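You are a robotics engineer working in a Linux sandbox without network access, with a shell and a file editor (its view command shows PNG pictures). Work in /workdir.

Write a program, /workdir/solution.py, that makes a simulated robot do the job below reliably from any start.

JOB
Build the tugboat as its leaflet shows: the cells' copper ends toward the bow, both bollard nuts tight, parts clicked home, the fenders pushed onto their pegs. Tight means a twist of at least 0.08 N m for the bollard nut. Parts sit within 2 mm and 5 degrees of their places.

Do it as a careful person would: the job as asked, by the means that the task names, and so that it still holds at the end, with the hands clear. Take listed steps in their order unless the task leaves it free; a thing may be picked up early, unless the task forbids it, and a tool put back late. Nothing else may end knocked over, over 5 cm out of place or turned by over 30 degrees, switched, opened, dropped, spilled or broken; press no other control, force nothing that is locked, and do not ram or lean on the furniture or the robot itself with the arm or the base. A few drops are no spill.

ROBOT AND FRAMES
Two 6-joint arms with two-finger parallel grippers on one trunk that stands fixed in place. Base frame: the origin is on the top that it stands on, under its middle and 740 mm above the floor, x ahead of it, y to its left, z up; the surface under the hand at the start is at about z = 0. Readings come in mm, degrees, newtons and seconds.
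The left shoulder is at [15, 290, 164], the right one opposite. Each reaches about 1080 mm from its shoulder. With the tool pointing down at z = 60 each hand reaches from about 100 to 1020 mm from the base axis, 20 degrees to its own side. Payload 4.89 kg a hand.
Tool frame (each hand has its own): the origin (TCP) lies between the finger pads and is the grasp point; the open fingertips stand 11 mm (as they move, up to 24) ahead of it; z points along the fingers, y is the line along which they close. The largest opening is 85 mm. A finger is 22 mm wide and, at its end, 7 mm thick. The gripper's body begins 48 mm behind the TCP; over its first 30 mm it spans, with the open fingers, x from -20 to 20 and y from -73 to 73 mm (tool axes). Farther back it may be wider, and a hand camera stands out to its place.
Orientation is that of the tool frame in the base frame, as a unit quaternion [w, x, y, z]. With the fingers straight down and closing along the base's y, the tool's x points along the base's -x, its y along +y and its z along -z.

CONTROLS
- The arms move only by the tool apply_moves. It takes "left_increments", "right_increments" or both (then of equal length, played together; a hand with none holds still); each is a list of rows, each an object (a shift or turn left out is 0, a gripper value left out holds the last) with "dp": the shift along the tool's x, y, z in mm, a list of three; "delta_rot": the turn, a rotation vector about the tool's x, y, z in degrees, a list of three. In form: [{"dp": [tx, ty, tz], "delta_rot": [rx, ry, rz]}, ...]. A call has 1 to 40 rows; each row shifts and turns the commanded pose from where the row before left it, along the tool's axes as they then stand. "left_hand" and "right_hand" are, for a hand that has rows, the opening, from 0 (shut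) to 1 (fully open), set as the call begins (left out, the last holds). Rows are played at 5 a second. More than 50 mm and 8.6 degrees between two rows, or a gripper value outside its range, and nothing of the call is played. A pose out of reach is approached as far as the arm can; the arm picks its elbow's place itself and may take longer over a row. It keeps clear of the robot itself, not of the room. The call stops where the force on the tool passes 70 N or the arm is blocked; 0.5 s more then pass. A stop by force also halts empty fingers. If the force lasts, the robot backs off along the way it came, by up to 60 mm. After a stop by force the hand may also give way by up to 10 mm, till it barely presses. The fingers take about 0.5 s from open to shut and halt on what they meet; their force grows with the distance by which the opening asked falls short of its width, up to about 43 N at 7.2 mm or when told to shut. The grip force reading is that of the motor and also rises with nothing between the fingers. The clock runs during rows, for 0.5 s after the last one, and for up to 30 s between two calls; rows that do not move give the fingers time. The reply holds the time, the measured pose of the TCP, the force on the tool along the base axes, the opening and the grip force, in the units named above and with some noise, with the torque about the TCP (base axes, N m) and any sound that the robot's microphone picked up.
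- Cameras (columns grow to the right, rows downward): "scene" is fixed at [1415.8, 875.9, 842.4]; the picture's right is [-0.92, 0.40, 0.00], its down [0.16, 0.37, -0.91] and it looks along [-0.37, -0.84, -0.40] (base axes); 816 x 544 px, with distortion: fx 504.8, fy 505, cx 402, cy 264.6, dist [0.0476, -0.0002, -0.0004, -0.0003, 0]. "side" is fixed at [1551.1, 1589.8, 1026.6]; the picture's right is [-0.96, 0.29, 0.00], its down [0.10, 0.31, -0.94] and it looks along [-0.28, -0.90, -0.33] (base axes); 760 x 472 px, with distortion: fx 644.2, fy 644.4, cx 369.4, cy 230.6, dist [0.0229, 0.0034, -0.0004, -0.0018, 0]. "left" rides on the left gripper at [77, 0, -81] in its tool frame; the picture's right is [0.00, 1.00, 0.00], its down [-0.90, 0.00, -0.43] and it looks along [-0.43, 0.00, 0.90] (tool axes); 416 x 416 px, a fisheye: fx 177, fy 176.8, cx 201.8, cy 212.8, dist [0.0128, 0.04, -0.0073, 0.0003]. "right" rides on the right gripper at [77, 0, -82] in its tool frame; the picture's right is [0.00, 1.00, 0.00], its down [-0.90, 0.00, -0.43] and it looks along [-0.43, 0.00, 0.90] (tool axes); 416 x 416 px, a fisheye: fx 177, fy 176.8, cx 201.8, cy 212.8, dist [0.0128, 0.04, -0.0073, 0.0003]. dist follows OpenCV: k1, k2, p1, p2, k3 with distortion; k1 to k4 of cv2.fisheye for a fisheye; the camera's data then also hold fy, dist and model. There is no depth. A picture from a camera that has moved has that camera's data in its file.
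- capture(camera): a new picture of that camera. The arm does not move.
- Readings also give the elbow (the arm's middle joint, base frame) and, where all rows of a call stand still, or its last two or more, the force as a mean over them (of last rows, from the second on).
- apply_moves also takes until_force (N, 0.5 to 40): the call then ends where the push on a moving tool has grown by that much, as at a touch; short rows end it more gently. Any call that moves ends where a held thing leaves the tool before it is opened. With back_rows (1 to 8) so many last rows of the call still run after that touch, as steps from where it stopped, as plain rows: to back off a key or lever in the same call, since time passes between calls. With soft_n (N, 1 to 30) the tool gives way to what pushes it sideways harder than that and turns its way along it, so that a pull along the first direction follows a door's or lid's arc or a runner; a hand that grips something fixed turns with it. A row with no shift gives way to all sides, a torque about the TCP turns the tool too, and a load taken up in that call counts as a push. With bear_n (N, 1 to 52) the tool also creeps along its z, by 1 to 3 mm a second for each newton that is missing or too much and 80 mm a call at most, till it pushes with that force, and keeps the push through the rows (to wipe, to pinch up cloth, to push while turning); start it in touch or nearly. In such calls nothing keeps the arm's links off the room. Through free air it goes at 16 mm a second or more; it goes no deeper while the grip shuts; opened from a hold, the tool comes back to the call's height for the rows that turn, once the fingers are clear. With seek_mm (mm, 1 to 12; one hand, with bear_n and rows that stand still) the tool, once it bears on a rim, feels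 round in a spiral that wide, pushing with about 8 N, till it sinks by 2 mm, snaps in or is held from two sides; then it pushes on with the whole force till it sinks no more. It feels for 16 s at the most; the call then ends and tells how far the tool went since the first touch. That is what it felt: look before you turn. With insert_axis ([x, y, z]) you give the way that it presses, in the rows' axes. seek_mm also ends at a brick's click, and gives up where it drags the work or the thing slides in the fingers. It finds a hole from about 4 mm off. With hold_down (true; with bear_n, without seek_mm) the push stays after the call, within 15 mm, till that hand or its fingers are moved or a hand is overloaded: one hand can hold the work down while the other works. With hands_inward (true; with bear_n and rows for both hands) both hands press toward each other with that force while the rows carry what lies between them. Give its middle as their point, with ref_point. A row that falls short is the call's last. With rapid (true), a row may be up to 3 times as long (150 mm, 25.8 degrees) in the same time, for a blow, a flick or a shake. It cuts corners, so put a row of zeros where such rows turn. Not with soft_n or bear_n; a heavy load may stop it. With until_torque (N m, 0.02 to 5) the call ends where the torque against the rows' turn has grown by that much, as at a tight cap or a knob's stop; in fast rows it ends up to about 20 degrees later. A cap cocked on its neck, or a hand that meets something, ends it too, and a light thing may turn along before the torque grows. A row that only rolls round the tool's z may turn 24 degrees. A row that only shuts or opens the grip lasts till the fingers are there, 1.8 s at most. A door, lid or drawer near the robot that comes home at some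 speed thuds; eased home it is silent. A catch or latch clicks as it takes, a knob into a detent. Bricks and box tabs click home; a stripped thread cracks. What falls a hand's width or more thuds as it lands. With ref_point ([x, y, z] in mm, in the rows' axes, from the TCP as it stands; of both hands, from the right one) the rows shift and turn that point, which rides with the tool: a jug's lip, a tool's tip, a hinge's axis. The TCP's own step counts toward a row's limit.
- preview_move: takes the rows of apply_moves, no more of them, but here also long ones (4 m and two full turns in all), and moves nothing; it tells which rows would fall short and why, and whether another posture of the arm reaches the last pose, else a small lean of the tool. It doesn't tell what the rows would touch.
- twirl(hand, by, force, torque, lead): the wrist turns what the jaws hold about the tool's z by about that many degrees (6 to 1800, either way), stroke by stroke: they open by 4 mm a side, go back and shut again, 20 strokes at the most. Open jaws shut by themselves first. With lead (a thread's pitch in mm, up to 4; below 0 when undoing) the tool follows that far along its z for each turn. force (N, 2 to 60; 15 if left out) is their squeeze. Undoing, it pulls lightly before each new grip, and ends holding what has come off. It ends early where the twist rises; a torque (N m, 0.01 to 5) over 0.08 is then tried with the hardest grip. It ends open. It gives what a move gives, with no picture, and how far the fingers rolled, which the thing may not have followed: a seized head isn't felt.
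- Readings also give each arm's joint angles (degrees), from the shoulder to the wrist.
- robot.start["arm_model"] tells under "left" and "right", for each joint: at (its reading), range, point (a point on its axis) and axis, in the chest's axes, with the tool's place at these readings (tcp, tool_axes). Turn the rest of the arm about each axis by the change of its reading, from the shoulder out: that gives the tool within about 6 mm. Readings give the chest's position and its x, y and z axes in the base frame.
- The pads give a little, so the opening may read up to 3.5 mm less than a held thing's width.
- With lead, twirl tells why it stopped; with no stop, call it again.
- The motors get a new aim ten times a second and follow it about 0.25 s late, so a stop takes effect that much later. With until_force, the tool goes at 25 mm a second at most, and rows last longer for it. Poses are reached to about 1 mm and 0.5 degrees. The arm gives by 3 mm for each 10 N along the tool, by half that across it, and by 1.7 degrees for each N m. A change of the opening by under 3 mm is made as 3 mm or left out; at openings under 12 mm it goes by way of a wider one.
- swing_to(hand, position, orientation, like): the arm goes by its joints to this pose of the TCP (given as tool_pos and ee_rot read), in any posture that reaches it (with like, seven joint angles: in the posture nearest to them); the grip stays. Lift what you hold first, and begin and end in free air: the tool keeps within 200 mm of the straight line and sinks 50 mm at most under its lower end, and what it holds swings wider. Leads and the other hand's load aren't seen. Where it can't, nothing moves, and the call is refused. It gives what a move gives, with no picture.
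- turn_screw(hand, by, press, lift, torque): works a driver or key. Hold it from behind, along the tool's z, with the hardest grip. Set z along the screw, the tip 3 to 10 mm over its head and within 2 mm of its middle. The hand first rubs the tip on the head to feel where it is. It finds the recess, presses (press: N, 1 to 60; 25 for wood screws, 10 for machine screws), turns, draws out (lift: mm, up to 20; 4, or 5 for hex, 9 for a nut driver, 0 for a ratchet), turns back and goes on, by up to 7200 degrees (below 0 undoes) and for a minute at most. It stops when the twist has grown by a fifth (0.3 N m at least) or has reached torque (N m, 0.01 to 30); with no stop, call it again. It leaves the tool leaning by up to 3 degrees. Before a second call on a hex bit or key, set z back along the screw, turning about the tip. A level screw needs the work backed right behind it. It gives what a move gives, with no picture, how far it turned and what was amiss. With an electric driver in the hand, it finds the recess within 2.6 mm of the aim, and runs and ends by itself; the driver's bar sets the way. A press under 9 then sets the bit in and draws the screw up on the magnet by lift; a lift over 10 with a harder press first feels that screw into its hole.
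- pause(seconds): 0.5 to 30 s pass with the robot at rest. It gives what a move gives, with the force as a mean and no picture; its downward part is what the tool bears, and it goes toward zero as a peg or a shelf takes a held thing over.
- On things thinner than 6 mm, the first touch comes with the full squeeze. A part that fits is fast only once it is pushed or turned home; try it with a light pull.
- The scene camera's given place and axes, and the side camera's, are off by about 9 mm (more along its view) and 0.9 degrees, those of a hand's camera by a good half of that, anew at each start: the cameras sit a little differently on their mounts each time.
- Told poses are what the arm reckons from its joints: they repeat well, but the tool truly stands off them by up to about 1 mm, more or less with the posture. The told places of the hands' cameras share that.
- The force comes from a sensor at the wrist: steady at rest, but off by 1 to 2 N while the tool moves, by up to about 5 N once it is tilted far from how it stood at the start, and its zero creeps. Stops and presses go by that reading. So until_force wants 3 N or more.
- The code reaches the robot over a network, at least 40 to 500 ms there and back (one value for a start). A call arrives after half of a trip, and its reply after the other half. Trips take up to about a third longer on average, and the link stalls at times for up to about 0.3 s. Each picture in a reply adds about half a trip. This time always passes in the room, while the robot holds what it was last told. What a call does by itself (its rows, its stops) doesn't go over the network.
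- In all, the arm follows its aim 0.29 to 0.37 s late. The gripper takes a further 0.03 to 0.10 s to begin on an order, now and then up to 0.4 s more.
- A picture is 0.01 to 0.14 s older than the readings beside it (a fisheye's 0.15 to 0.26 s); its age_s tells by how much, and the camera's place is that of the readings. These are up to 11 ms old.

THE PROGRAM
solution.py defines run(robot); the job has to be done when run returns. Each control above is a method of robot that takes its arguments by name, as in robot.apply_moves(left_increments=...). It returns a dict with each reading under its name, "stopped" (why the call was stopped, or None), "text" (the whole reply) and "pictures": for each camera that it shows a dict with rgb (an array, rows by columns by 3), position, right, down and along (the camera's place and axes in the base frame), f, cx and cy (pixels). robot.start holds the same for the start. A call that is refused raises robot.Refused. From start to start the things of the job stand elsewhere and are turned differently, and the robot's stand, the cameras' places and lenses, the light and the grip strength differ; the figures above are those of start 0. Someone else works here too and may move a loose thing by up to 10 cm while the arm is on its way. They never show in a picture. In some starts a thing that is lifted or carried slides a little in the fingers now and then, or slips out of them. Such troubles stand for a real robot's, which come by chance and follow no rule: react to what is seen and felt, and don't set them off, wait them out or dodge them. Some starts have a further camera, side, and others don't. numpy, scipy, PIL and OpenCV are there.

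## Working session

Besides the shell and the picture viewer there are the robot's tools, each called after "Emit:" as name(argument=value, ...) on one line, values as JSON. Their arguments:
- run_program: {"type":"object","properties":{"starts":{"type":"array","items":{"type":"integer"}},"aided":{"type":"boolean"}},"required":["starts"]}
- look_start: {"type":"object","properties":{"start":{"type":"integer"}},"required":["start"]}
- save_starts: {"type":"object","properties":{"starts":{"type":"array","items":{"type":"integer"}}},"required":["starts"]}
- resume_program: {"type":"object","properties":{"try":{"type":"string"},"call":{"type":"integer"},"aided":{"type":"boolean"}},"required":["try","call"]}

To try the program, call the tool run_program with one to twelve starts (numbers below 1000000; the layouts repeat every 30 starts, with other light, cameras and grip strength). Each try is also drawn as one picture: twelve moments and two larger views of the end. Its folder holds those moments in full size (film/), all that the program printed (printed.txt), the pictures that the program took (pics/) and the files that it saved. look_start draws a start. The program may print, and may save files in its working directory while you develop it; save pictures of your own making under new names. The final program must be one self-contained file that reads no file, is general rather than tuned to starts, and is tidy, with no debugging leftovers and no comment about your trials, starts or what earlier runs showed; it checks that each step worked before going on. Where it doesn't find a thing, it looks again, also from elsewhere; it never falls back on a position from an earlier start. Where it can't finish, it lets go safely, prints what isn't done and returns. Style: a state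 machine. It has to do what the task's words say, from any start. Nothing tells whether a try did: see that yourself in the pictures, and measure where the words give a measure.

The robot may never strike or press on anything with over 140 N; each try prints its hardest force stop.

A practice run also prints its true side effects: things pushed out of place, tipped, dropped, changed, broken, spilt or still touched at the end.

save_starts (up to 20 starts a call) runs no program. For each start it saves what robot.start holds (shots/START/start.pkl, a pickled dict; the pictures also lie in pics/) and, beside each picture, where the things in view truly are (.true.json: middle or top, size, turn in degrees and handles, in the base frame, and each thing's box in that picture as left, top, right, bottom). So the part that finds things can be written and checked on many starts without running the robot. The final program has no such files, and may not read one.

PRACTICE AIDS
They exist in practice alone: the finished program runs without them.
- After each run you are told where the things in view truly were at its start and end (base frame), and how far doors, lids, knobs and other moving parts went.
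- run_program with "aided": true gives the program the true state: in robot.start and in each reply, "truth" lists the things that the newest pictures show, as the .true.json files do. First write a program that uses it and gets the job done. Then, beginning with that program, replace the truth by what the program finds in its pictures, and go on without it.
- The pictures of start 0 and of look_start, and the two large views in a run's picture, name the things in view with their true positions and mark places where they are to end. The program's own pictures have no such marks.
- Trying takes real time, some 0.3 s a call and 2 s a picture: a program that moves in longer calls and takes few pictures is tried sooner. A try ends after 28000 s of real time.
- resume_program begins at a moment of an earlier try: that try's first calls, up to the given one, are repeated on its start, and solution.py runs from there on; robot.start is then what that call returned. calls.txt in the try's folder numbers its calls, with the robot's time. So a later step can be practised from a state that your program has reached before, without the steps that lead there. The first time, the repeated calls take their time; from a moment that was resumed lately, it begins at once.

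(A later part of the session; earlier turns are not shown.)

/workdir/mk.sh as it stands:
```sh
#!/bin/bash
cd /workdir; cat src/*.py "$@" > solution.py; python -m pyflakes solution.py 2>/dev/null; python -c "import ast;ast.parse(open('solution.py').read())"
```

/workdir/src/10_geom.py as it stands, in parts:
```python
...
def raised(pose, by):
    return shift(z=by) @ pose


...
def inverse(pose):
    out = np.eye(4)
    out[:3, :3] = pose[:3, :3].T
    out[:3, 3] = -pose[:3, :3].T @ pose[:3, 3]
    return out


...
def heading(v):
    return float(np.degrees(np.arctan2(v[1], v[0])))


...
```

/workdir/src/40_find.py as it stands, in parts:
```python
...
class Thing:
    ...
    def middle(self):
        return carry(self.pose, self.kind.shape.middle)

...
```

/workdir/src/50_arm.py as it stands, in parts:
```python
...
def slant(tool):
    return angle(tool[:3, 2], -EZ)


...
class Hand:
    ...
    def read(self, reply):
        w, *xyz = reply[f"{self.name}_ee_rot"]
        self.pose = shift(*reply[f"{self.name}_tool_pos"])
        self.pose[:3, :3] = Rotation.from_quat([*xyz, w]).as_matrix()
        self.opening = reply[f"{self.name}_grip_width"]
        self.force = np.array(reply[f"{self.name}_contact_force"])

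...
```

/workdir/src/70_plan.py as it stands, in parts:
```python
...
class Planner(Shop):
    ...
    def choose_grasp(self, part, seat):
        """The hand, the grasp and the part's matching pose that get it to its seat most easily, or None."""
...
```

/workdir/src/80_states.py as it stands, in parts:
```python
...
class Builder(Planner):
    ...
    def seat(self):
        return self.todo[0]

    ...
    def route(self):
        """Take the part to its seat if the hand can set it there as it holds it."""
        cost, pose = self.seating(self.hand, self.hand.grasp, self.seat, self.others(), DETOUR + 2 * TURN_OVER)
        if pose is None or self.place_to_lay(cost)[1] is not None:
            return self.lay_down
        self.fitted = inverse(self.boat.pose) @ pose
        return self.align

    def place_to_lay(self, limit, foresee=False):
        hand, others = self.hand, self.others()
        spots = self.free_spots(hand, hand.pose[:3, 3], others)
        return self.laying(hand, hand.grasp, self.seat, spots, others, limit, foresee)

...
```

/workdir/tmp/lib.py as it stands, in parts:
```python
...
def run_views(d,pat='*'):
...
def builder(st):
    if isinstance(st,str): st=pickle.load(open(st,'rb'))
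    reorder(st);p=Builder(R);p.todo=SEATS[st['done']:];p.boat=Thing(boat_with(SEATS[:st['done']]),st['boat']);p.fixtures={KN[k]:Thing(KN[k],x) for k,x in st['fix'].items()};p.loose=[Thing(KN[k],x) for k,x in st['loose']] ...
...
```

```bash
cd /workdir; head -300 src/80_states.py
```

```text
# ---------------------------------------------------------------------------------------------
# The state machine
# ---------------------------------------------------------------------------------------------

MOST_SETBACKS = 16
LIGHT_PUSH, FIRM_PUSH, HARDEST_PUSH = 15.0, 30.0, 50.0
NUT_PITCH, NUT_TORQUE = 1.5, 0.14


class Builder(Planner):
    """Each state is a method that does one step, checks it and returns the next state."""

    def __init__(self, robot):
        super().__init__(robot)
        self.todo = list(SEATS)
        self.setbacks = self.surveys = self.presses = self.proud = 0
        self.hand = self.part = self.fitted = self.pushed = self.doubted = self.attempt = None
        self.last_seen = None
        self.wide, self.leaflet_home = [], None
        self.hindered = self.tight = self.inspected = False
        self.resume = self.wake

    @property
    def seat(self):
        return self.todo[0]

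    @property
    def way(self):
        return self.boat.pose[:3, :3] @ self.seat.way

    @property
    def wanted(self):
        return Counter(seat.kind for seat in self.todo)

    def boat_but(self, seats):
        return boat_with([seat for seat in SEATS if seat not in seats])

    def handy(self, point):
        """The hand that gets over a point more easily."""
        return min(self.hands, key=lambda hand: (self.strain(hand, stance(point + 55 * EZ, 0))
                                                 + 0.3 * (hand is not self.hand), -hand.side * point[1]))

    def close_ups(self, point, back, past, slants=((-80, 22), (0, -10), (80, 22))):
        """Pictures of a place from several sides, taken by the hand that gets there best."""
        hand = self.hand = self.handy(point)
        slants = sorted(slants, reverse=bool(heading(-hand.pose[:2, 0]) > 0))
        views = self.look(hand, [(point, yaw, tilt, (5, 0, back)) for yaw, tilt in slants], past)
        if len(views) < 2:
            views += self.look(hand, [(point, yaw, 0, (60, 0, back + 30)) for yaw in (-45, 45)])
        if len(views) < 2:
            raise Trouble("there is no room to look")
        return views

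    def track_boat(self, views, shape, others):
        """Bring the boat's pose up to date."""
        finds = []
        for reach in (1, 4, 10, 35):
            pose = climb(shape, self.boat.pose, views, reach * np.array([1, 1, 0, 0, 0, 0.6]), others, 3 + reach // 4)
            pose = fit(shape, pose, views, (1, 1, 0.02, 0.01, 0.01, 1), others)
            total, most = scores(shape, pose, views, others=others)
            finds.append((total[0] * (1 - 0.001 * reach), most, pose))
            total, most, pose = max(finds, key=lambda find: find[0])
            if reach >= 10 and total > 0.4 * most:
                self.boat.pose = pose
                return
        raise Strayed("the boat is not where it was")

    def seated_tool(self, back=0.0):
        """Where the tool is when the part in it stands so far short of its seat."""
        return shift(*-back * self.way) @ self.boat.pose @ self.fitted @ self.hand.grasp.tool

    def shortfall(self):
        return float((self.seated_tool() - self.hand.pose)[:3, 3] @ self.way)

    def let_go(self, hand, way=-EZ):
        """Open the fingers a little and draw them away, first back along the way that they came."""
        load, hand.load = hand.load, None
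        self.still(hand, 2, hand.grasp.width + OPEN_TO_LEAVE)
        part = Thing(load.kind, hand.pose @ load.pose)
        if way[2] > -0.5:
            self.go(hand, hand.line(hand.pose, shift(*-16 * way) @ hand.pose, 5))
        self.lift(hand, 30)
        return part

    def slide_leaflet(self, to):
        """Push the leaflet along its length with shut fingers till it stands at some y, and see that it does."""
        leaflet = self.fixtures[LEAFLET]
        for tolerance in (10, 15, 15):
            start, by = leaflet.pose, to - leaflet.pose[1, 3]
            if abs(by) < tolerance:
                return
            hand = self.right if by > 0 else self.left
            tool = shift(-72, hand.side * 210, 130) @ turn(EY, 35) @ stance(
                (0, 0, 0), -90 * hand.side, -10, (-11, 0, tip_lead(0) - 18))
            beside = shift(y=18 * hand.side) @ tool
            self.park(self.other(hand), by)
            self.travel(hand, start @ beside @ shift(z=-60), 0)
            self.feel(hand, start @ beside)
            self.feel(hand, start @ shift(y=by) @ tool, 25)
            leaflet.pose = start @ shift(y=(inverse(start) @ hand.pose - tool)[1, 3])
            for pose in (beside, beside @ shift(z=-60)):
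                self.go(hand, hand.line(hand.pose, leaflet.pose @ pose, 15))
            views = self.look(hand, [((x, leaflet.pose[1, 3] + hand.side * y, 300), 0, -30)
                                     for x, y in ((460, 150), (500, 0))])
            for rough in (1, 1, 0.4):
                leaflet.pose = climb(LEAFLET.shape, leaflet.pose, views, rough * np.array([15, 45, 0, 0, 0, 4]))
        if abs(to - leaflet.pose[1, 3]) > 25:
            raise Trouble("the leaflet does not slide")

    # Getting to know the bench

    def wake(self):
        for hand in self.hands:
            self.go(hand, hand.line(hand.pose, raised(hand.pose, max(340 - hand.pose[2, 3], 1)), 45))
        for hand in sorted(self.hands, key=lambda hand: -hand.side * hand.pose[1, 3]):
            self.travel(hand, stance((500, hand.side * 240, 340), 0), WIDEST)
        return self.find_hull

    def find_hull(self):
        """Find the hull and the things round it roughly, from high up."""
        for x in (0, 60, -50):
            self.wide = []
            for hand in self.hands:
                for place, tilt in (((540 + x, hand.side * 180, 260), 0), ((440 + x, hand.side * 240, 300), -30)):
                    self.travel(hand, stance(place, 0, tilt))
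                    self.wide.append(self.snap(hand))
            pose = find_boat(HULL, Patch(self.wide, (500, 0), (250, 400), []), [])
            if pose is not None:
                self.boat = Thing(HULL, pose)
                self.note_fixtures()
                return self.calibrate
        raise Trouble("the hull is nowhere to be seen")

    def note_fixtures(self):
        for hand in self.hands:
            balance([view for view in self.wide if view.camera is hand.camera], shift(*self.boat.pose[:3, 3] + 62 * EX))
        found = find_fixtures(self.boat.pose, self.wide)[1:]
        self.fixtures = {kind: Thing(kind, pose) for kind, (_, pose) in zip((WORKMAT, BENCHTOP, LEAFLET), found)}

    def calibrate(self):
        """Learn how each camera sits on its hand, from views all round the hull."""
        for hand in self.hands:
            point = self.boat.pose[:3, 3] + 30 * EZ
            views = self.look(hand, [(point, -hand.side * yaw, tilt, seen_at) for yaw, tilt, seen_at in (
                (-80, 0, (30, 0, 85)), (0, 20, (10, 30, 95)), (0, -20, (50, -40, 105)), (90, 0, (0, 0, 80)),
                (80, 10, (80, 40, 95)), (130, -20, (20, -30, 90)), (170, 15, (60, 0, 110)))])
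            if len(views) < 4:
                raise Trouble("there is no room to look at the hull")
            self.boat.pose = calibrate(HULL.shape, self.boat.pose, views)
            if rate(HULL, self.boat.pose, views, [])[1] < 0.5:
                raise Trouble("the views of the hull do not agree")
            self.wide += views[-1:]
        self.note_fixtures()
        self.wide, self.resume = [], self.choose
        return self.survey

    def survey(self):
        """Look the whole bench over for the parts still wanted, each time from other places."""
        mat, views = self.fixtures[WORKMAT].pose, []
        yaw, height, out = ((0, 130, 0), (70, 120, 40), (-70, 150, 80))[self.surveys % 3]
        self.surveys += 1
        for hand in sorted(self.hands, key=lambda hand: abs(hand.pose[1, 3])):
            views += self.look(hand, [((mat[0, 3] + dx * way, mat[1, 3] + hand.side * dy, 0), yaw, 0, (77, 0, height))
                                      for dy, way in ((100, 1), (240, -1), (370 + out, 1)) for dx in (-125, 0, 125)])
        others = self.others(*self.loose)
        patch = Patch(views, mat[:2, 3] + (10, 0), (200 + out, 480 + out), others)
        self.loose = take_stock(self.wanted, patch, mat, others)
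        return self.choose

    def slide_needed(self):
        """How far the leaflet has to go for the arms to get to the next part, or to where it may lie."""
        places = [(thing.middle, 3 if thing.kind is self.seat.kind else 0) for thing in self.loose]
        if not any(weight for _, weight in places):
            places.append((carry(self.fixtures[WORKMAT].pose, (150, 350 * (-1) ** self.surveys, 0)), 3))

        def want(place, by):
            hand = self.left if place[1] > 0 else self.right
            room = max(self.arm_gap(hand, stance(place + 20 * EZ, 0, tilt), slid=by) for tilt in (0, -25))
            return np.clip(18 - room, 0, 60)

        if all(want(place, 0) < 8 for place, weight in places if weight):
            return 0
        slides = [0] + [by for by in range(-200, 201, 10) if abs(self.fixtures[LEAFLET].pose[1, 3] + by) < 150
                        and abs(by) > 10 and self.home(self.left if by > 0 else self.right, by)[0] > 10]
        return min(slides, key=lambda by: sum((weight + 0.2) * want(place, by) for place, weight in places)
                   + 0.05 * abs(by) + 10 * bool(by))

    def make_room(self):
        """Slide the leaflet out of an arm's way. It is put back at the end."""
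        y = self.fixtures[LEAFLET].pose[1, 3]
        self.leaflet_home = y if self.leaflet_home is None else self.leaflet_home
        self.setbacks, self.hindered = self.setbacks + 1, False
        self.slide_leaflet(y + self.slide_needed())
        return self.choose

    def seek_boat(self):
        """Seek the boat round the place where it was, from high up."""
        hand, (x, y), views = self.hand, self.boat.pose[:2, 3], []
        for dx, dy in ((40, -70), (120, 0), (40, 70)):
            self.travel(hand, stance((x + dx, y + dy, 300), 0))
            views.append(self.snap(hand))
        others = self.others(self.boat)
        pose = find_boat(self.boat.kind, Patch(views, (x, y), (150, 150), others), others)
        if pose is None:
            raise Strayed("the boat is nowhere to be seen")
        self.boat.pose = pose
        return self.route if hand.load else self.resume

    # Taking a part

    def choose(self):
        if not self.todo:
            return None if self.inspected else self.inspect
        parts = [thing for thing in self.loose if thing.kind is self.seat.kind]
        if self.hindered and self.slide_needed():
            return self.make_room
        if not parts:
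            self.setbacks, self.hindered = self.setbacks + 2, True
            return self.survey
        self.part = min(parts, key=lambda part: self.strain(self.handy(part.middle), stance(part.middle, 0)))
        return self.examine

    def examine(self):
        """Look at the part closely, to see what it is and how it lies."""
        part, others = self.part, self.others(self.part)
        views = self.close_ups(part.middle, 28 + 0.9 * part.kind.shape.radius, others)
        open_to = self.wanted - Counter(FENDER for thing in self.loose if thing.kind is FENDER and thing is not part)
        rivals = [kind for group in ALIKE if part.kind in group for kind in group if open_to[kind] or kind is part.kind]
        share, self.part = max(recognise(rivals, part.middle * (1, 1, 0), views, others, part), key=lambda find: find[0])
        self.loose.remove(part)
        if share < self.part.kind.sure:
            self.last_seen = part.middle
            return self.hunt
        self.part.pose = scrutinise(self.part, views, others)
        self.part.pose = level_out(self.part, views, others)
        self.loose = [thing for thing in self.loose if not thing.overlaps(self.part)]
        if self.pushed and self.in_seat(self.part):
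            self.proud = 0
            return self.judge
        self.loose.append(self.part)
        return self.pick if self.part.kind is self.seat.kind else self.choose

    def in_seat(self, part):
        place = Thing(self.seat.kind, self.boat.pose @ self.seat.pose)
        askew = np.radians(mismatch(part.kind, place.pose, part.pose)) * part.kind.shape.radius
        return part.kind is place.kind and np.hypot(np.linalg.norm(place.middle - part.middle), askew) < 3.5

    def hunt(self):
        """Seek a part round the place where it was last seen."""
        self.setbacks, self.resume = self.setbacks + 1, self.choose
        hand, others = self.handy(self.last_seen), self.others()
        views = self.look(hand, [((self.last_seen[0] + dx, self.last_seen[1] + dy, 0), 0, 0, (77, 0, 135))
                                 for dx, dy in ((-65, -65), (65, -65), (65, 65), (-65, 65))])
        found = search({self.seat.kind: 1}, Patch(views, self.last_seen[:2], (150, 150), others, 200), others)
        self.loose += found
        if not found:
            return self.choose
        self.part = found[0]
        return self.examine

    def pick(self):
        part, others = self.part, self.others(self.part)
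        plan = self.choose_grasp(part, self.seat)
        if plan is None:
            return self.make_room if self.slide_needed() else self.clear_part
        self.hand, grasp, part.pose = hand, _, _ = plan
        shape, tool = part.kind.shape, part.pose @ grasp.tool
        self.attempt = hand, tool
        way = way_in(tool)
        above = carry(part.pose, shape.corners)[:, 2].max() + 10 - carry(tool, gripper(grasp.opening).corners)[:, 2].min()
        self.park(self.other(hand))
        self.travel(hand, shift(*way * above / way[2]) @ tool, grasp.opening)

        view = self.snap(hand)
        pose = fit(shape, part.pose, [view], (1, 1, 0.02, 0.01, 0.01, 1.5), others)
        checked = self.doubted is not None and np.linalg.norm(self.doubted - part.middle) < 2
        if rate(part.kind, pose, [view], others)[1] > part.kind.sure:
            part.pose, tool = pose, pose @ grasp.tool
        elif not checked and view.sees(part.middle[None], others)[0]:
            self.doubted = part.middle
            return self.examine

        self.settle(hand, shift(*way * (above - 5) / way[2]) @ tool, 0.6)
        if self.feel(hand, tool, 6) and np.linalg.norm((hand.pose - tool)[:3, 3]) > 3:
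            raise Trouble(f"the fingers met something over the {part.kind.name}")
        self.settle(hand, tool, 0.6)
        self.still(hand, 2, 0)
        if not -(7 if part.kind is FENDER else 4) < hand.opening - grasp.width < 2.5:
            self.still(hand, 2, grasp.opening)
            raise Trouble(f"the fingers did not close well on the {part.kind.name}")
        held = inverse(grasp.tool)
        middle = carry(held, shape.middle)
        miss = inverse(hand.pose) @ tool
        step = np.r_[carry(miss, middle) - middle, spin(miss)] * (1, 0, 1, 0, 1, 0)
        self.hold(hand, Thing(part.kind, nudge(held, step, middle)), grasp)
        self.loose.remove(part)
        self.lift(hand, 25)
        return self.route
```

```bash
cd /workdir; tail -n +301 src/80_states.py
```

```text
    def clear_part(self):
        """Nudge a part that is hemmed in out to where the fingers have room."""
        self.hand, tool, stroke = hand, _, _ = self.nudging(self.part)
        self.setbacks += 1
        self.shunned.append((hand, tool))
        self.park(self.other(hand))
        self.travel(hand, raised(tool, 18), 0)
        self.settle(hand, raised(tool, 10), 0.6)
        self.feel(hand, tool, 3)
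        self.play(hand, hand.line(hand.pose, shift(*stroke) @ hand.pose, 2), until_force=12)
        self.part.pose = shift(*0.7 * stroke) @ self.part.pose
        self.lift(hand, 30)
        return self.examine

    def hold(self, hand, load, grasp):
        hand.load, hand.grasp = load, Grasp(inverse(load.pose), grasp.width, grasp.opening)

    def route(self):
        """Take the part to its seat if the hand can set it there as it holds it."""
        cost, pose = self.seating(self.hand, self.hand.grasp, self.seat, self.others(), DETOUR + 2 * TURN_OVER)
        if pose is None or self.place_to_lay(cost)[1] is not None:
            return self.lay_down
        self.fitted = inverse(self.boat.pose) @ pose
        return self.align

    def place_to_lay(self, limit, foresee=False):
        hand, others = self.hand, self.others()
        spots = self.free_spots(hand, hand.pose[:3, 3], others)
        return self.laying(hand, hand.grasp, self.seat, spots, others, limit, foresee)

    def lay_down(self):
        """Set the part on the mat, turned toward the way that it has to stand."""
        hand, (_, pose) = self.hand, self.place_to_lay(np.inf, foresee=True)
        if pose is None:
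            raise Trouble(f"no room to lay the {hand.load.kind.name} down")
        self.setbacks, self.resume = self.setbacks + 1, self.choose
        tool = pose @ hand.grasp.tool
        self.shunned.append((hand, tool))
        self.travel(hand, raised(tool, 20))
        self.feel(hand, raised(tool, -1.5), 3.5)
        self.part = self.let_go(hand)
        self.loose.append(self.part)
        return self.examine

    # Seating it

    def slip(self, view):
        """Bring the part's place in the fingers up to date. Returns how far it has slid."""
        hand, others = self.hand, self.others()
        shape, before, axes = hand.load.kind.shape, view.tool @ hand.load.pose, view.tool[:3, :3]
        pose = climb(shape, before, [view], (0.3, 0, 3, 0, 4, 0), others, axes=axes)
        (old, most), (new, _) = (scores(shape, place, [view], others=others) for place in (before, pose))
        self.report = (new[0] - old[0]) / most, old[0] / most, (carry(pose, shape.middle) - carry(before, shape.middle)) @ axes, spin(inverse(before) @ pose)
        if new[0] - old[0] < 0.33 * most:
            pose = before
        view.carried.append((shape, pose))
        self.hold(hand, Thing(hand.load.kind, inverse(view.tool) @ pose), hand.grasp)
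        return np.linalg.norm(carry(pose, shape.corners) - carry(before, shape.corners), axis=1).max()

    def align(self):
        """Bring the part over its seat, and see how it lies in the fingers and how the boat stands."""
        hand, seat, views = self.hand, self.seat, []
        aside = 110 * self.boat.pose[:3, 1] * np.sign(self.boat.pose[0, 1]) * (seat.kind is DECK)
        for offset in (aside + 45 * EZ, 0 * EZ):
            self.travel(hand, shift(*offset) @ self.seated_tool(seat.entry + 8))
            views.append(self.snap(hand))
            if self.slip(views[-1]) > 4:
                return self.lay_down
            self.track_boat(views, self.boat.kind.shape, self.others(self.boat))
        self.presses = 0
        return self.insert

    def shove(self, zero, force, **options):
        """Push the part along its way, unless it has clicked. Returns whether it sticks on the rim of its seat."""
        if not self.clicked:
            self.bear(self.hand, self.way, force, **options)
            self.ease(self.hand, self.way, zero)
        return not self.clicked and self.shortfall() > 0.6 * self.seat.entry

    def insert(self):
        """Push the part in. The other hand backs the boat against a push from the side."""
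        hand, seat = self.hand, self.seat
        if seat.kind is FENDER:
            helper, (_, pose) = self.other(hand), self.backing(hand, self.seated_tool(), seat)
            if pose is None:
                raise Trouble("the other hand can't back the boat")
            self.travel(helper, shift(*8 * self.way) @ pose, 0)
            self.settle(helper, pose, 0.6)
        self.settle(hand, self.seated_tool(min(seat.entry + 3, self.shortfall())))
        zero, self.clicked, self.pushed, self.resume = hand.force, False, (hand, hand.load), self.check
        force = {NUT: 5, FENDER: LIGHT_PUSH + 10 * self.presses}.get(seat.kind, FIRM_PUSH)
        self.feel(hand, self.seated_tool(-3))
        stuck = self.shove(zero, force) and self.shove(zero, max(force, 8), seek_mm=4)
        if seat.kind not in (NUT, FENDER) and not (stuck and seat.kind is MAST):
            stuck = self.shove(zero, HARDEST_PUSH)
        if seat.kind is FENDER:
            self.play(helper, helper.line(helper.pose, shift(*12 * self.way) @ helper.pose, 5))
        if stuck:
            self.play(hand, hand.line(hand.pose, shift(*-(seat.entry + 5) * self.way) @ hand.pose, 4))
            raise Trouble(f"the {seat.name} does not go in")
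        if seat.kind is NUT:
            return self.start_nut
        self.let_go(hand, self.way)
        return self.check

    def twirl(self, hand, degrees, torque):
        return self.note(self.robot.twirl(hand=hand.name, by=degrees, force=15, torque=torque, lead=NUT_PITCH))

    def start_nut(self):
        self.hand.load, self.tight = None, False
        self.twirl(self.hand, 450, 0.05)
        self.proud = self.shortfall()
        return self.tighten

    def tighten(self):
        """One hand holds the deck down at the far end while the other screws the nut tight."""
        grip = stance(self.seated_tool(self.proud)[:3, 3], 0)
        side = np.sign(grip[1, 3] - self.boat.pose[1, 3])
        hand = next(hand for hand in self.hands if hand.side == side)
        helper = self.other(hand)
        if hand is not self.hand or self.presses:
            self.park(helper)
            self.travel(hand, raised(grip, 25), 32)
            self.settle(hand, grip)
        self.hand = hand
        place = carry(self.boat.pose, (-79 if self.seat.pose[0, 3] > 0 else 68, 0, DECK_TOP))
        rest = stance(place, 90 * side, 12, (11, 0, tip_lead(0)))
        self.travel(helper, raised(rest, 10), 0)
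        self.feel(helper, raised(rest, -4))
        self.bear(helper, -EZ, 10, hold_down=True)
        for _ in range(4):
            stopped = self.twirl(hand, 1080, NUT_TORQUE)
            if stopped:
                break
        self.tight = "torque" in (stopped or "")
        self.lift(hand, 30)
        self.lift(helper, 30)
        return self.check

    def sitting(self, seat, place, views, others):
        """How far a part stands out of its place, or None if it isn't in line with it; and its pose."""
        shape, axes = seat.kind.shape, self.boat.pose[:3, :3]
        lined = climb(shape, place, views, np.r_[3 * np.abs(seat.way), 0, 0, 0], others, 3, axes=axes)
        lined = fit(shape, lined, views, np.r_[0.3 + np.abs(seat.way), 1, 1, 1], others, axes=axes)
        free = fit(shape, climb(shape, lined, views, (1.5, 1.5, 3, 4, 4, 4), others), views, (1, 1, 1, 2, 2, 2), others)
        shares = [total[0] / (most + 10) for total, most in (scores(shape, pose, views, others=others)
                                                             for pose in (lined, free))]
        offs = [(carry(pose, shape.middle) - carry(place, shape.middle)) @ axes for pose in (lined, free)]
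        askew = np.linalg.norm(np.cross(offs[1], seat.way)) > 2.5 or mismatch(seat.kind, free, place) > 12
        self.report = offs, mismatch(seat.kind, free, place), shares
        if max(shares) < 0.12 or askew and shares[1] > shares[0] + 0.1:
            return None, free
        return -offs[0] @ seat.way, free if shares[1] > shares[0] + 0.02 else lined

    def check(self):
        """See whether the part is home."""
        seat = self.seat
        shape, place = seat.kind.shape, self.boat.pose @ seat.pose
        views = self.close_ups(carry(place, shape.middle), 50 + 0.4 * shape.radius, self.others(), ((-70, 5), (70, 5)))
        self.track_boat(views, self.boat.kind.shape if seat.kind is not DECK else self.boat_but(self.todo[1:]).shape,
                        self.others(self.boat) + [(shape, place)] * (seat.kind is not DECK))
        self.proud, pose = self.sitting(seat, self.boat.pose @ self.fitted, views, self.others())
        self.part = Thing(seat.kind, pose)
        return self.judge

    def judge(self):
        """Tick the part off, or drive it further, or take it up again."""
        seat = self.seat
        firm = {NUT: self.tight, FENDER: True}.get(seat.kind, self.clicked or self.presses)
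        if self.proud is not None and self.proud < 1.6 + 0.7 * self.presses and firm:
            return self.tick_off
        if self.proud is not None and self.presses < 2:
            self.presses += 1
            if seat.kind not in (NUT, FENDER):
                return self.press
            self.hand = self.pushed[0]
            return self.tighten if seat.kind is NUT else self.regrip
        self.setbacks, self.resume = self.setbacks + 1, self.choose
        self.loose.append(self.part)
        return self.examine if self.proud is None else self.pick

    def regrip(self):
        """Take hold of the part again, to push it further."""
        hand, load = self.pushed
        self.park(self.other(hand))
        self.travel(hand, self.seated_tool(self.proud + 16), hand.grasp.opening)
        self.settle(hand, self.seated_tool(self.proud))
        self.still(hand, 2, 0)
        hand.load = load
        return self.insert

    def press(self):
        """Push the part home with the fingertips: shut, or astride the top of the mast."""
        hand, seat = self.hand, self.seat
        place, opening = self.boat.pose @ seat.pose, 8 * (seat.kind is MAST)
        middle, top = carry(place, seat.kind.shape.middle), carry(place, seat.kind.shape.corners)[:, 2].max()
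        tool = stance(middle, 90 * -hand.side, 0, (0, 0, tip_lead(opening)))
        self.travel(hand, raised(tool, top - middle[2] + seat.entry + 3), opening)
        if not self.feel(hand, tool):
            raise Trouble(f"the fingers did not meet the {seat.name}")
        self.bear(hand, -EZ, HARDEST_PUSH)
        self.lift(hand, 30)
        return self.check

    def tick_off(self):
        self.todo.pop(0)
        self.boat.kind = self.boat_but(self.todo)
        self.setbacks, self.shunned, self.pushed, self.hindered, self.resume = 0, [], None, False, self.choose
        return self.choose

    def inspect(self):
        """Look the finished boat over from all sides. An outer part that is gone has to be fitted again."""
        point = self.boat.pose[:3, 3] + 70 * EZ
        views = self.close_ups(point, 135, (), ((-90, 0), (0, 0), (90, 0), (170, 0)))
        self.track_boat(views, self.boat.kind.shape, self.others(self.boat))
        for seat in SEATS:
            if seat.kind in (NUT, WINCH, RING, MAST, FENDER):
                others = self.others(self.boat) + [(self.boat_but([seat]).shape, self.boat.pose)]
                total, most = scores(seat.kind.shape, self.boat.pose @ seat.pose, views, others=others)
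                self.todo += [seat] * bool(total[0] < -0.1 * most - 5)
        self.boat.kind, self.inspected = self.boat_but(self.todo), True
        return self.choose

    # When things go wrong, and the end

    def recover(self):
        """Draw the hands up out of whatever they met, and take the step up again."""
        self.shunned += [self.attempt] if self.attempt else []
        self.attempt = None
        for hand in self.hands:
            if hand.pose[2, 3] < 200:
                self.lift(hand, 40)
        return self.lay_down if self.hand and self.hand.load else self.resume

    def after(self, trouble):
        """The state that follows a step that went wrong."""
        self.setbacks, self.hindered = self.setbacks + 1, not isinstance(trouble, (Slipped, Strayed))
        if isinstance(trouble, Slipped):
            self.last_seen = carry(self.hand.pose, self.hand.load.middle)
            self.hand.load, self.resume = None, self.check if self.resume == self.check else self.hunt
        return self.seek_boat if isinstance(trouble, Strayed) else self.recover

    def set_down(self):
        """Lower what is still held onto a free place of the mat, or else where the hand is."""
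        hand = self.hand
        if hand and hand.load:
            try:
                self.lay_down()
            except Trouble:
                self.feel(hand, raised(hand.pose, -hand.pose[2, 3]))
                hand.load = None
                self.still(hand, 2, hand.opening + OPEN_TO_LEAVE)
                self.lift(hand, 60)

    def put_leaflet_back(self):
        if self.leaflet_home is not None:
            self.slide_leaflet(self.leaflet_home)

    def withdraw(self):
        for hand in self.hands:
            self.park(hand)


def run(robot):
    builder = Builder(robot)
    state = builder.wake
    while state and builder.setbacks <= MOST_SETBACKS:
        try:
            state = state()
        except (Trouble, robot.Refused) as trouble:
            state = builder.after(trouble)
    for state in (builder.set_down, builder.put_leaflet_back, builder.withdraw):
        try:
            state()
        except (Trouble, robot.Refused) as trouble:
            print(f"Not done ({state.__name__}): {trouble}.")
    if builder.todo:
        print("Not fitted:", ", ".join(seat.name for seat in builder.todo))
```

```bash
cd /workdir; cat tmp/lib.py; cat tmp/sum.sh; cat tmp/show.py; ./mk.sh dev/hook.py; ls runs/025_start50 | grep -v pkl | head -40; tail -30 runs/025_start50/trace.txt
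```

```text
import sys,pickle,glob,os,time
SRC=sorted(glob.glob('/workdir/src/*.py'))
exec(compile(''.join(open(f).read() for f in SRC),'solution','exec'))
from PIL import Image
np.set_printoptions(suppress=True,precision=2,linewidth=160)
def sheet(ims,cols,path):
    ims=list(ims)
    while len(ims)%cols: ims.append(np.zeros_like(ims[0]))
    Image.fromarray(np.vstack([np.hstack(ims[i:i+cols]) for i in range(0,len(ims),cols)])).save(path)
def load(pat,cam):
    V=[]
    for f in sorted(glob.glob(pat)):
        p=pickle.load(open(f,'rb'));T=shift(*p['tool'][0]);T[:3,:3]=p['tool'][1]
        v=View(p,cam,T,p['width']);v.name=f;v.truth=p.get('truth');V.append(v)
    return V
def crop(v,Tg,span,n,items=(),g=1.0,text=None):
    Tg=np.array(Tg,float);a=unit(Tg-v.eye);r=v.pose[:3,0]-a*(a@v.pose[:3,0])
    r=unit(r);d=np.cross(a,r);s=span/n
    jj,ii=np.meshgrid(np.arange(n)-n/2,np.arange(n)-n/2)
    uv=v.pixels(Tg+jj[...,None]*r*s+ii[...,None]*d*s).astype(np.float32)
    im=cv2.remap(v.rgb,uv,None,cv2.INTER_CUBIC);im=(255*(im/255)**g).astype(np.uint8).copy()
    for sh,T in items:
        o=Outline(sh,T,v);W=o.points-v.eye
        W=W*((np.linalg.norm(Tg-v.eye))/(W@a))[:,None]+v.eye-Tg
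        for (x,y),c in zip(np.column_stack([W@r,W@d])/s+n/2,o.contrast):
            if abs(x)<3000 and abs(y)<3000: cv2.circle(im,(int(x*8),int(y*8)),7,(255,0,255) if c else (0,255,255),-1,cv2.LINE_AA,3)
    if text: cv2.putText(im,text,(2,12),0,0.42,(255,255,0),1,cv2.LINE_AA)
    return im
def overlay(v,items,k=2):
    im=cv2.resize(v.rgb,None,fx=k,fy=k,interpolation=cv2.INTER_CUBIC)
    for sh,T in items:
        o=Outline(sh,T,v)
        for (x,y),c in zip((o.uv+.5)*k-.5,o.contrast): cv2.circle(im,(int(x*8),int(y*8)),5,(255,0,255) if c else (0,255,255),-1,cv2.LINE_AA,3)
    return im
def named(truth,n): return [t for t in truth if n in t['name']]
def run_views(d,pat='*'):
    fs=sorted(glob.glob(f'runs/{d}/v*.pkl'));cam={}
    for h in 'lr':
        g=[f for f in fs if os.path.basename(f)[5]==h]
        if g: st=pickle.load(open(g[-1],'rb'))['state'];cam[h]=Camera(st['mount'],st['cast'])
    V=[]
    for f in sorted(glob.glob(f'runs/{d}/v{pat}.pkl')):
        v=load(f,cam[os.path.basename(f)[5]])[0];v.state=pickle.load(open(f,'rb'))['state'];v.name=os.path.basename(f)[:-4];V.append(v)
    return V
KN={k.name:k for k in [k for g in ALIKE for k in g]+[WORKMAT,BENCHTOP,LEAFLET]}
class R: start=pickle.load(open('/workdir/shots/0/start.pkl','rb'))
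def reorder(st):
    if 'order' in st: SEATS.sort(key=lambda s:st['order'].index(s.name))
def builder(st):
    if isinstance(st,str): st=pickle.load(open(st,'rb'))
    reorder(st);p=Builder(R);p.todo=SEATS[st['done']:];p.boat=Thing(boat_with(SEATS[:st['done']]),st['boat']);p.fixtures={KN[k]:Thing(KN[k],x) for k,x in st['fix'].items()};p.loose=[Thing(KN[k],x) for k,x in st['loose']];p.fitted=st.get('fitted');return p
def which(p,h,T):
    po=h.posture(T)
    if po is None: return 'no posture'
    b=po[1];g=from_board(carry(inverse(p.fixtures[LEAFLET].pose),b[:,:3]))-b[:,3];k=g.argmin()
    return f'roll {po[0]:.0f} gap {g[k]:.0f} ball {k} {b[k].round()} armgap {p.arm_gap(h,T,0.1):.0f}'
#!/bin/bash
cd /workdir
for d in runs/$1_start${2:-*}; do echo "=== $d $(tail -2 $d/printed.txt | tr '\n' ' ' | cut -c1-200)"; grep -E "^==|TROUBLE|LEANT|^  (lay_down|hunt|make_room|press|regrip|seek_boat|survey|pick>examine|align>lay)|thud|crack" $d/trace.txt | awk '/^==/{if($2!=n){printf "%s[%s]", (k?" ":""), $2; k=0}; n=$2; next} /TROUBLE|LEANT|thud|crack/{printf "\n   %s\n   ", substr($0,1,170); k=1; next} {split($1,a,">"); printf " %s", a[1]; k=1} END{print ""}' | sed -E 's/(\[[0-9]+\])+(\[[0-9]+\])/\2/g'; done
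# usage: show.py run span kindname idx...   crops about the nearest truth of that kind (or the believed part), with and without overlay
exec(open('tmp/lib.py').read())
KN={k.name:k for k in [k for g in ALIKE for k in g]+[WORKMAT,BENCHTOP,LEAFLET]}
d,span,kn=sys.argv[1],float(sys.argv[2]),sys.argv[3];ims=[]
for i in sys.argv[4:]:
    v=run_views(d,f'{int(i):03d}*')[0];st=v.state;items=[];reorder(st)
    aim=carry(v.tool,(20,0,50))
    c=[Thing(KN[k],p) for k,p in st['loose'] if kn in k]
    if st['load']: c=[Thing(KN[st['load'][0]],v.tool@st['load'][1])]
    if 'check' in v.name: s=SEATS[st['done']];c=[Thing(s.kind,st['boat']@s.pose)]
    t=min(c,key=lambda t:np.linalg.norm(t.middle-aim))
    tr=[x for x in v.truth or [] if kn in x['name']]
    x=min(tr,key=lambda x:np.linalg.norm(x['centre']-t.middle)) if tr else {}
    print(v.name,{k:x[k] for k in x if k in('centre','yaw','tilt','size')})
    n=int(os.environ.get('N',170));g=float(os.environ.get('G',0.7))
    ims.append(np.vstack([crop(v,t.middle,span,n,[t.placed] if j else [],g,text=None if j else v.name) for j in range(int(os.environ.get('R',1)))]))
sheet(ims,min(len(ims),int(os.environ.get('C',8))),'tmp/a.png')
c0079_0.st
c0131_1.st
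c0182_2.st
c0239_3.st
c0271_4.st
c0314_5.st
c0361_6.st
c0400_7.st
c0445_8.st
c0508_9.st
c0546_10.st
c0603_11.st
c0668_12.st
c0706_13.st
c0737_14.st
c0776_15.st
c0823_16.st
c0867_17.st
calls.txt
film
film.png
pics
printed.txt
solution.py
trace.txt
  pick>clear_part v259 cpu85 
    feel3 r at [ 406.1 -123.4   59.9] F[-0.6  1.2 -0.4] w0.0  
  clear_part>examine v259 cpu0 
  examine>pick v259 cpu2 fender [ 407.3 -121.3   22.3] up [-0.99, -0.14, 0.01] dtrue [ 0.7 -0.7  0.7] tilt 90
  pick>clear_part v262 cpu93 
    feel3 r at [ 406.1 -124.1   59.4] F[-0.3  0.5  0. ] w0.0  
  clear_part>examine v262 cpu0 
  examine>pick v262 cpu2 fender [ 407.2 -121.6   23.1] up [-1.0, -0.0, -0.0] dtrue [ 0.8 -0.4 -0.1] tilt 90
  pick>clear_part v265 cpu99 
    feel3 r at [ 407.3 -121.9   60. ] F[-0.8  0.4 -0.8] w0.0  
  clear_part>examine v265 cpu0 
  examine>pick v265 cpu2 fender [ 407.4 -121.6   22.7] up [-1.0, -0.08, -0.0] dtrue [ 0.6 -0.4  0.3] tilt 90
  pick>clear_part v268 cpu98 
    feel3 r at [ 407.4 -121.2   59.9] F[-0.5  0.4 -0.8] w0.0  
  clear_part>examine v268 cpu0 
  examine>pick v268 cpu2 fender [ 407.2 -121.5   23.1] up [-1.0, -0.0, -0.0] dtrue [ 0.8 -0.5 -0.1] tilt 90
  pick>clear_part v271 cpu105 
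    feel3 r at [ 407.  -121.6   60.3] F[-0.4  1.1 -0.3] w0.0  
  clear_part>examine v271 cpu0 
  examine>pick v271 cpu2 fender [ 407.3 -121.4   23.1] up [-1.0, -0.0, 0.0] dtrue [ 0.7 -0.6 -0.1] tilt 90
  pick>clear_part v274 cpu103 
    feel3 r at [ 407.5 -120.5   60.6] F[-0.4  0.5 -0.8] w0.0  
  clear_part>examine v274 cpu0 
  examine>pick v274 cpu2 fender [ 407.3 -121.4   22.8] up [-1.0, -0.01, -0.0] dtrue [ 0.7 -0.6  0.2] tilt 90
  pick>clear_part v277 cpu100 
    feel3 r at [ 406.  -124.3   60.2] F[-0.3  0.6 -1.2] w0.0  
  clear_part>examine v277 cpu0 
  set_down>None v277 cpu0 
  put_leaflet_back>None v277 cpu0 leaflet [339.1 -53.3] 0.1
  withdraw>None v277 cpu0 
```

```bash
cd /workdir; export OMP_NUM_THREADS=1 OPENBLAS_NUM_THREADS=1; cat > tmp/t7.py <<'E'
exec(open('tmp/lib.py').read())
d,i=sys.argv[1],int(sys.argv[2])
v=run_views(d,f'{i:03d}*')[0];p=builder(v.state)
print(v.name,p.seat.name,[(t.kind.name,t.middle.round()) for t in p.loose], 'boat',p.boat.pose[:3,3].round(1),heading(p.boat.pose[:2,0]))
for part in [t for t in p.loose if t.kind is p.seat.kind]:
    t0=time.process_time();plan=p.choose_grasp(part,p.seat);dt=time.process_time()-t0
    if plan is None: print(part.middle,'none',dt);continue
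    h,g,pose=plan;T=pose@g.tool
    print(part.middle,part.pose[2,:3].round(2),h.name,g.width,g.opening,'slant',round(slant(T)),'yaw',round(heading(-T[:2,0])),'cpu',round(dt),'tcp',T[:3,3].round(1))
    h.load=Thing(part.kind,inverse(g.tool));h.grasp=g;p.hand=h;h.pose=raised(T,25);p.loose.remove(part)
    t0=time.process_time();n=p.route().__name__;print('   ->',n,round(time.process_time()-t0))
    if n=='lay_down':
        t0=time.process_time();c,ps=p.place_to_lay(np.inf,True);print('   lay',c,ps is not None and (ps[:3,3].round(),ps[2,:3].round(2),round(slant(ps@g.tool))),round(time.process_time()-t0))
    p.loose.append(part);h.load=None
E
(timeout 500 python tmp/t7.py 025_start50 265 > tmp/o1.txt 2>&1 &) ; ls runs/025_start42/c*_15.st runs/025_start42/c*_12.st; grep -n "^== 1[2-8]\|pick>" runs/025_start42/trace.txt | tail -22
```

```text
runs/025_start42/c0656_12.st
runs/025_start42/c0760_15.st
123:  pick>route v116 cpu1 l tilt 0 yaw 39 load [ 0.3  0.  20.5] ry [180.   0.  -0.]
141:  pick>route v125 cpu2 l tilt 1 yaw 49 load [ 0.4  0.  20.6] ry [  0. 180.   0.]
161:  pick>route v134 cpu2 r tilt 50 yaw 165 load [-4.   0.  20.6] ry [  -0. -135.   -0.]
167:  pick>route v139 cpu1 r tilt 0 yaw 120 load [ 0.1  0.  17. ] ry [180.   0.  -0.]
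180:  pick>route v148 cpu0 l tilt 1 yaw -79 load [-0.3  0.   9.3] ry [  -0. -180.   -0.]
191:  pick>route v157 cpu1 l tilt 45 yaw -11 load [ 4.3  0.  17. ] ry [166.   0.  69.]
197:  pick>route v162 cpu1 l tilt 0 yaw -175 load [-0.1  0.  13.1] ry [180.   0.   0.]
213:  pick>route v171 cpu1 l tilt 0 yaw -90 load [-0.1  0.  13.2] ry [180.   0.   0.]
222:== 12 stack ring call 656 t1523
226:  pick>route v180 cpu1 l tilt 0 yaw -139 load [-0.6  0.  21.2] ry [  0. 180.   0.]
238:== 13 roof call 692 t1580
242:  pick>route v189 cpu1 l tilt 0 yaw -70 load [-0.4  0.  15.8] ry [180.   0.   0.]
251:== 14 mast call 725 t1634
255:  pick>route v198 cpu1 l tilt 38 yaw -148 load [ 3.  0. 25.] ry [  0. 128.   0.]
263:== 15 forward starboard fender call 760 t1695
267:  pick>route v207 cpu11 r tilt 7 yaw -0 load [-6.8  0.  21. ] ry [  0. -83.   0.]
275:== 16 aft starboard fender call 804 t1791
279:  pick>route v216 cpu20 r tilt 8 yaw -0 load [-7.1  0.  21.1] ry [ 119.   -0. -135.]
287:== 17 forward port fender call 848 t1896
291:  pick>route v225 cpu11 r tilt 8 yaw 0 load [ 6.6  0.  21.2] ry [ -0. -97.  -0.]
298:== 18 aft port fender call 891 t1994
302:  pick>route v234 cpu13 r tilt 7 yaw -0 load [ 7.5  0.  20. ] ry [ 135.    0. -119.]
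```

```bash
cd /workdir; export OMP_NUM_THREADS=1 OPENBLAS_NUM_THREADS=1; for i in 179 206 ; do timeout 250 python tmp/t7.py 025_start42 $i; done; cat tmp/o1.txt
```

```text
v179_l_examine stack ring [('fender', array([ 412., -316.,   26.])), ('fender', array([ 411., -255.,   26.])), ('fender', array([ 460., -315.,   26.])), ('fender', array([ 460., -255.,   26.])), ('roof', array([529., 179.,  18.])), ('mast', array([587., 163.,  16.])), ('stack ring', array([584., 104.,  14.]))] boat [458.6 -56.    9.2] 93.10757268586401
[583.78 104.27  14.31] [-0.01  0.01  1.  ] left 27 39 slant 1 yaw -23 cpu 1 tcp [584.  104.2  35.8]
   -> align 0
v206_r_examine forward starboard fender [('fender', array([ 412., -316.,   26.])), ('fender', array([ 411., -255.,   26.])), ('fender', array([ 460., -315.,   26.])), ('fender', array([ 460., -255.,   26.]))] boat [460.5 -56.7   9.2] 93.14250004056636
[ 411.53 -315.56   26.24] [-1.   -0.02  0.  ] right 28 40 slant 8 yaw 0 cpu 12 tcp [ 401.8 -315.6   46. ]
   -> align 0
[ 411.45 -255.27   25.68] [-1.   -0.04 -0.  ] right 28 40 slant 7 yaw 0 cpu 20 tcp [ 401.9 -255.2   45.5]
   -> align 0
[ 459.67 -315.1    26.32] [-1.   -0.04  0.02] right 28 40 slant 6 yaw 0 cpu 12 tcp [ 468.9 -315.    46.3]
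   -> align 0
[ 459.94 -254.58   25.69] [-1.    0.03  0.03] right 28 40 slant 6 yaw 1 cpu 20 tcp [ 469.  -254.5   45.8]
   -> align 0
v265_r_examine forward port fender [('fender', array([ 458., -266.,   26.])), ('fender', array([ 403., -130.,   23.]))] boat [449.4  -1.    9.1] 87.56609224397332
[ 458.38 -265.81   26.41] [-1.    0.01  0.01] right 28 40 slant 7 yaw 0 cpu 15 tcp [ 467.8 -265.8   46.3]
   -> align 0
[ 402.88 -130.38   23.05] [-1. -0. -0.] left 28 34 slant 17 yaw 160 cpu 49 tcp [ 392.1 -132.3   42.2]
   -> align 0
```

```bash
cd /workdir; export OMP_NUM_THREADS=1 OPENBLAS_NUM_THREADS=1; sed -i 's/^print(v.name,p.seat.name/if len(sys.argv)>3: exec(sys.argv[3])\nprint(v.name,p.seat.name/' tmp/t7.py; timeout 550 python tmp/t7.py 025_start50 265 'p.loose[1].pose=shift(407.4,-121.6,22.9)@turn(EZ,float(heading(p.loose[1].pose[:2,2])))@turn(EY,90);p.loose.reverse();print(p.loose[0].pose)'; grep -n "examine\|pick>\|hunt\|TROUBLE" runs/025_start50/trace.txt | sed -n '/v22[0-9]/,$p' | head -20
```

```text
[[  -0.     -0.3    -0.95  407.4 ]
 [   0.     -0.95    0.3  -121.6 ]
 [  -1.      0.      0.     22.9 ]
 [   0.      0.      0.      1.  ]]
v265_r_examine forward port fender [('fender', array([ 407., -122.,   23.])), ('fender', array([ 458., -266.,   26.]))] boat [449.4  -1.    9.1] 87.56609224397332
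[ 407.4 -121.6   22.9] [-1.  0.  0.] right 11 23 slant 15 yaw 72 cpu 61 tcp [ 404.7 -130.2   41.2]
   -> lay_down 0
   lay 14.0 (array([ 520., -155.,   23.]), array([-1.,  0.,  0.]), 0) 0
[ 458.38 -265.81   26.41] [-1.    0.01  0.01] right 28 40 slant 7 yaw 0 cpu 15 tcp [ 467.8 -265.8   46.3]
   -> align 0
279:  examine>pick v223 cpu2 fender [ 411.8 -205.    27.6] up [-1.0, 0.01, -0.01] dtrue [ 0.2 -1.  -0.6] tilt 90
282:  pick>route v226 cpu19 r tilt 8 yaw 1 load [ 7.1  0.  20.7] ry [ -0. -98.  -0.]
284:  align TROUBLE Slipped('the fender slipped out of the fingers') t1921 v228
285:  recover>hunt v228 cpu0 
286:  hunt>examine v228 cpu1 fender [ 406.2 -124.4   22.9] up [-1.0, -0.01, 0.0] dtrue [ 0.8 -0.6  0.1] tilt 90
287:  examine>pick v232 cpu2 fender [ 406.5 -124.1   23.1] up [-1.0, 0.0, 0.0] dtrue [ 0.5 -0.9 -0.1] tilt 90
288:  pick>clear_part v235 cpu86 
290:  clear_part>examine v235 cpu0 
291:  examine>pick v235 cpu2 fender [ 407.3 -121.4   23.1] up [-1.0, -0.0, 0.0] dtrue [ 0.7 -0.6 -0.1] tilt 90
292:  pick>clear_part v238 cpu93 
294:  clear_part>examine v238 cpu0 
295:  examine>pick v238 cpu2 fender [ 407.2 -121.2   22.6] up [-1.0, -0.06, -0.0] dtrue [ 0.8 -0.8  0.4] tilt 90
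296:  pick>clear_part v241 cpu82 
298:  clear_part>examine v241 cpu0 
299:  examine>pick v241 cpu2 fender [ 407.2 -121.6   23.1] up [-1.0, 0.0, -0.0] dtrue [ 0.8 -0.4 -0.1] tilt 90
300:  pick>clear_part v244 cpu85 
302:  clear_part>examine v244 cpu0 
303:  examine>pick v244 cpu2 fender [ 407.2 -121.3   23.1] up [-1.0, -0.0, -0.0] dtrue [ 0.8 -0.7 -0.1] tilt 90
304:  pick>clear_part v247 cpu83 
306:  clear_part>examine v247 cpu0 
```

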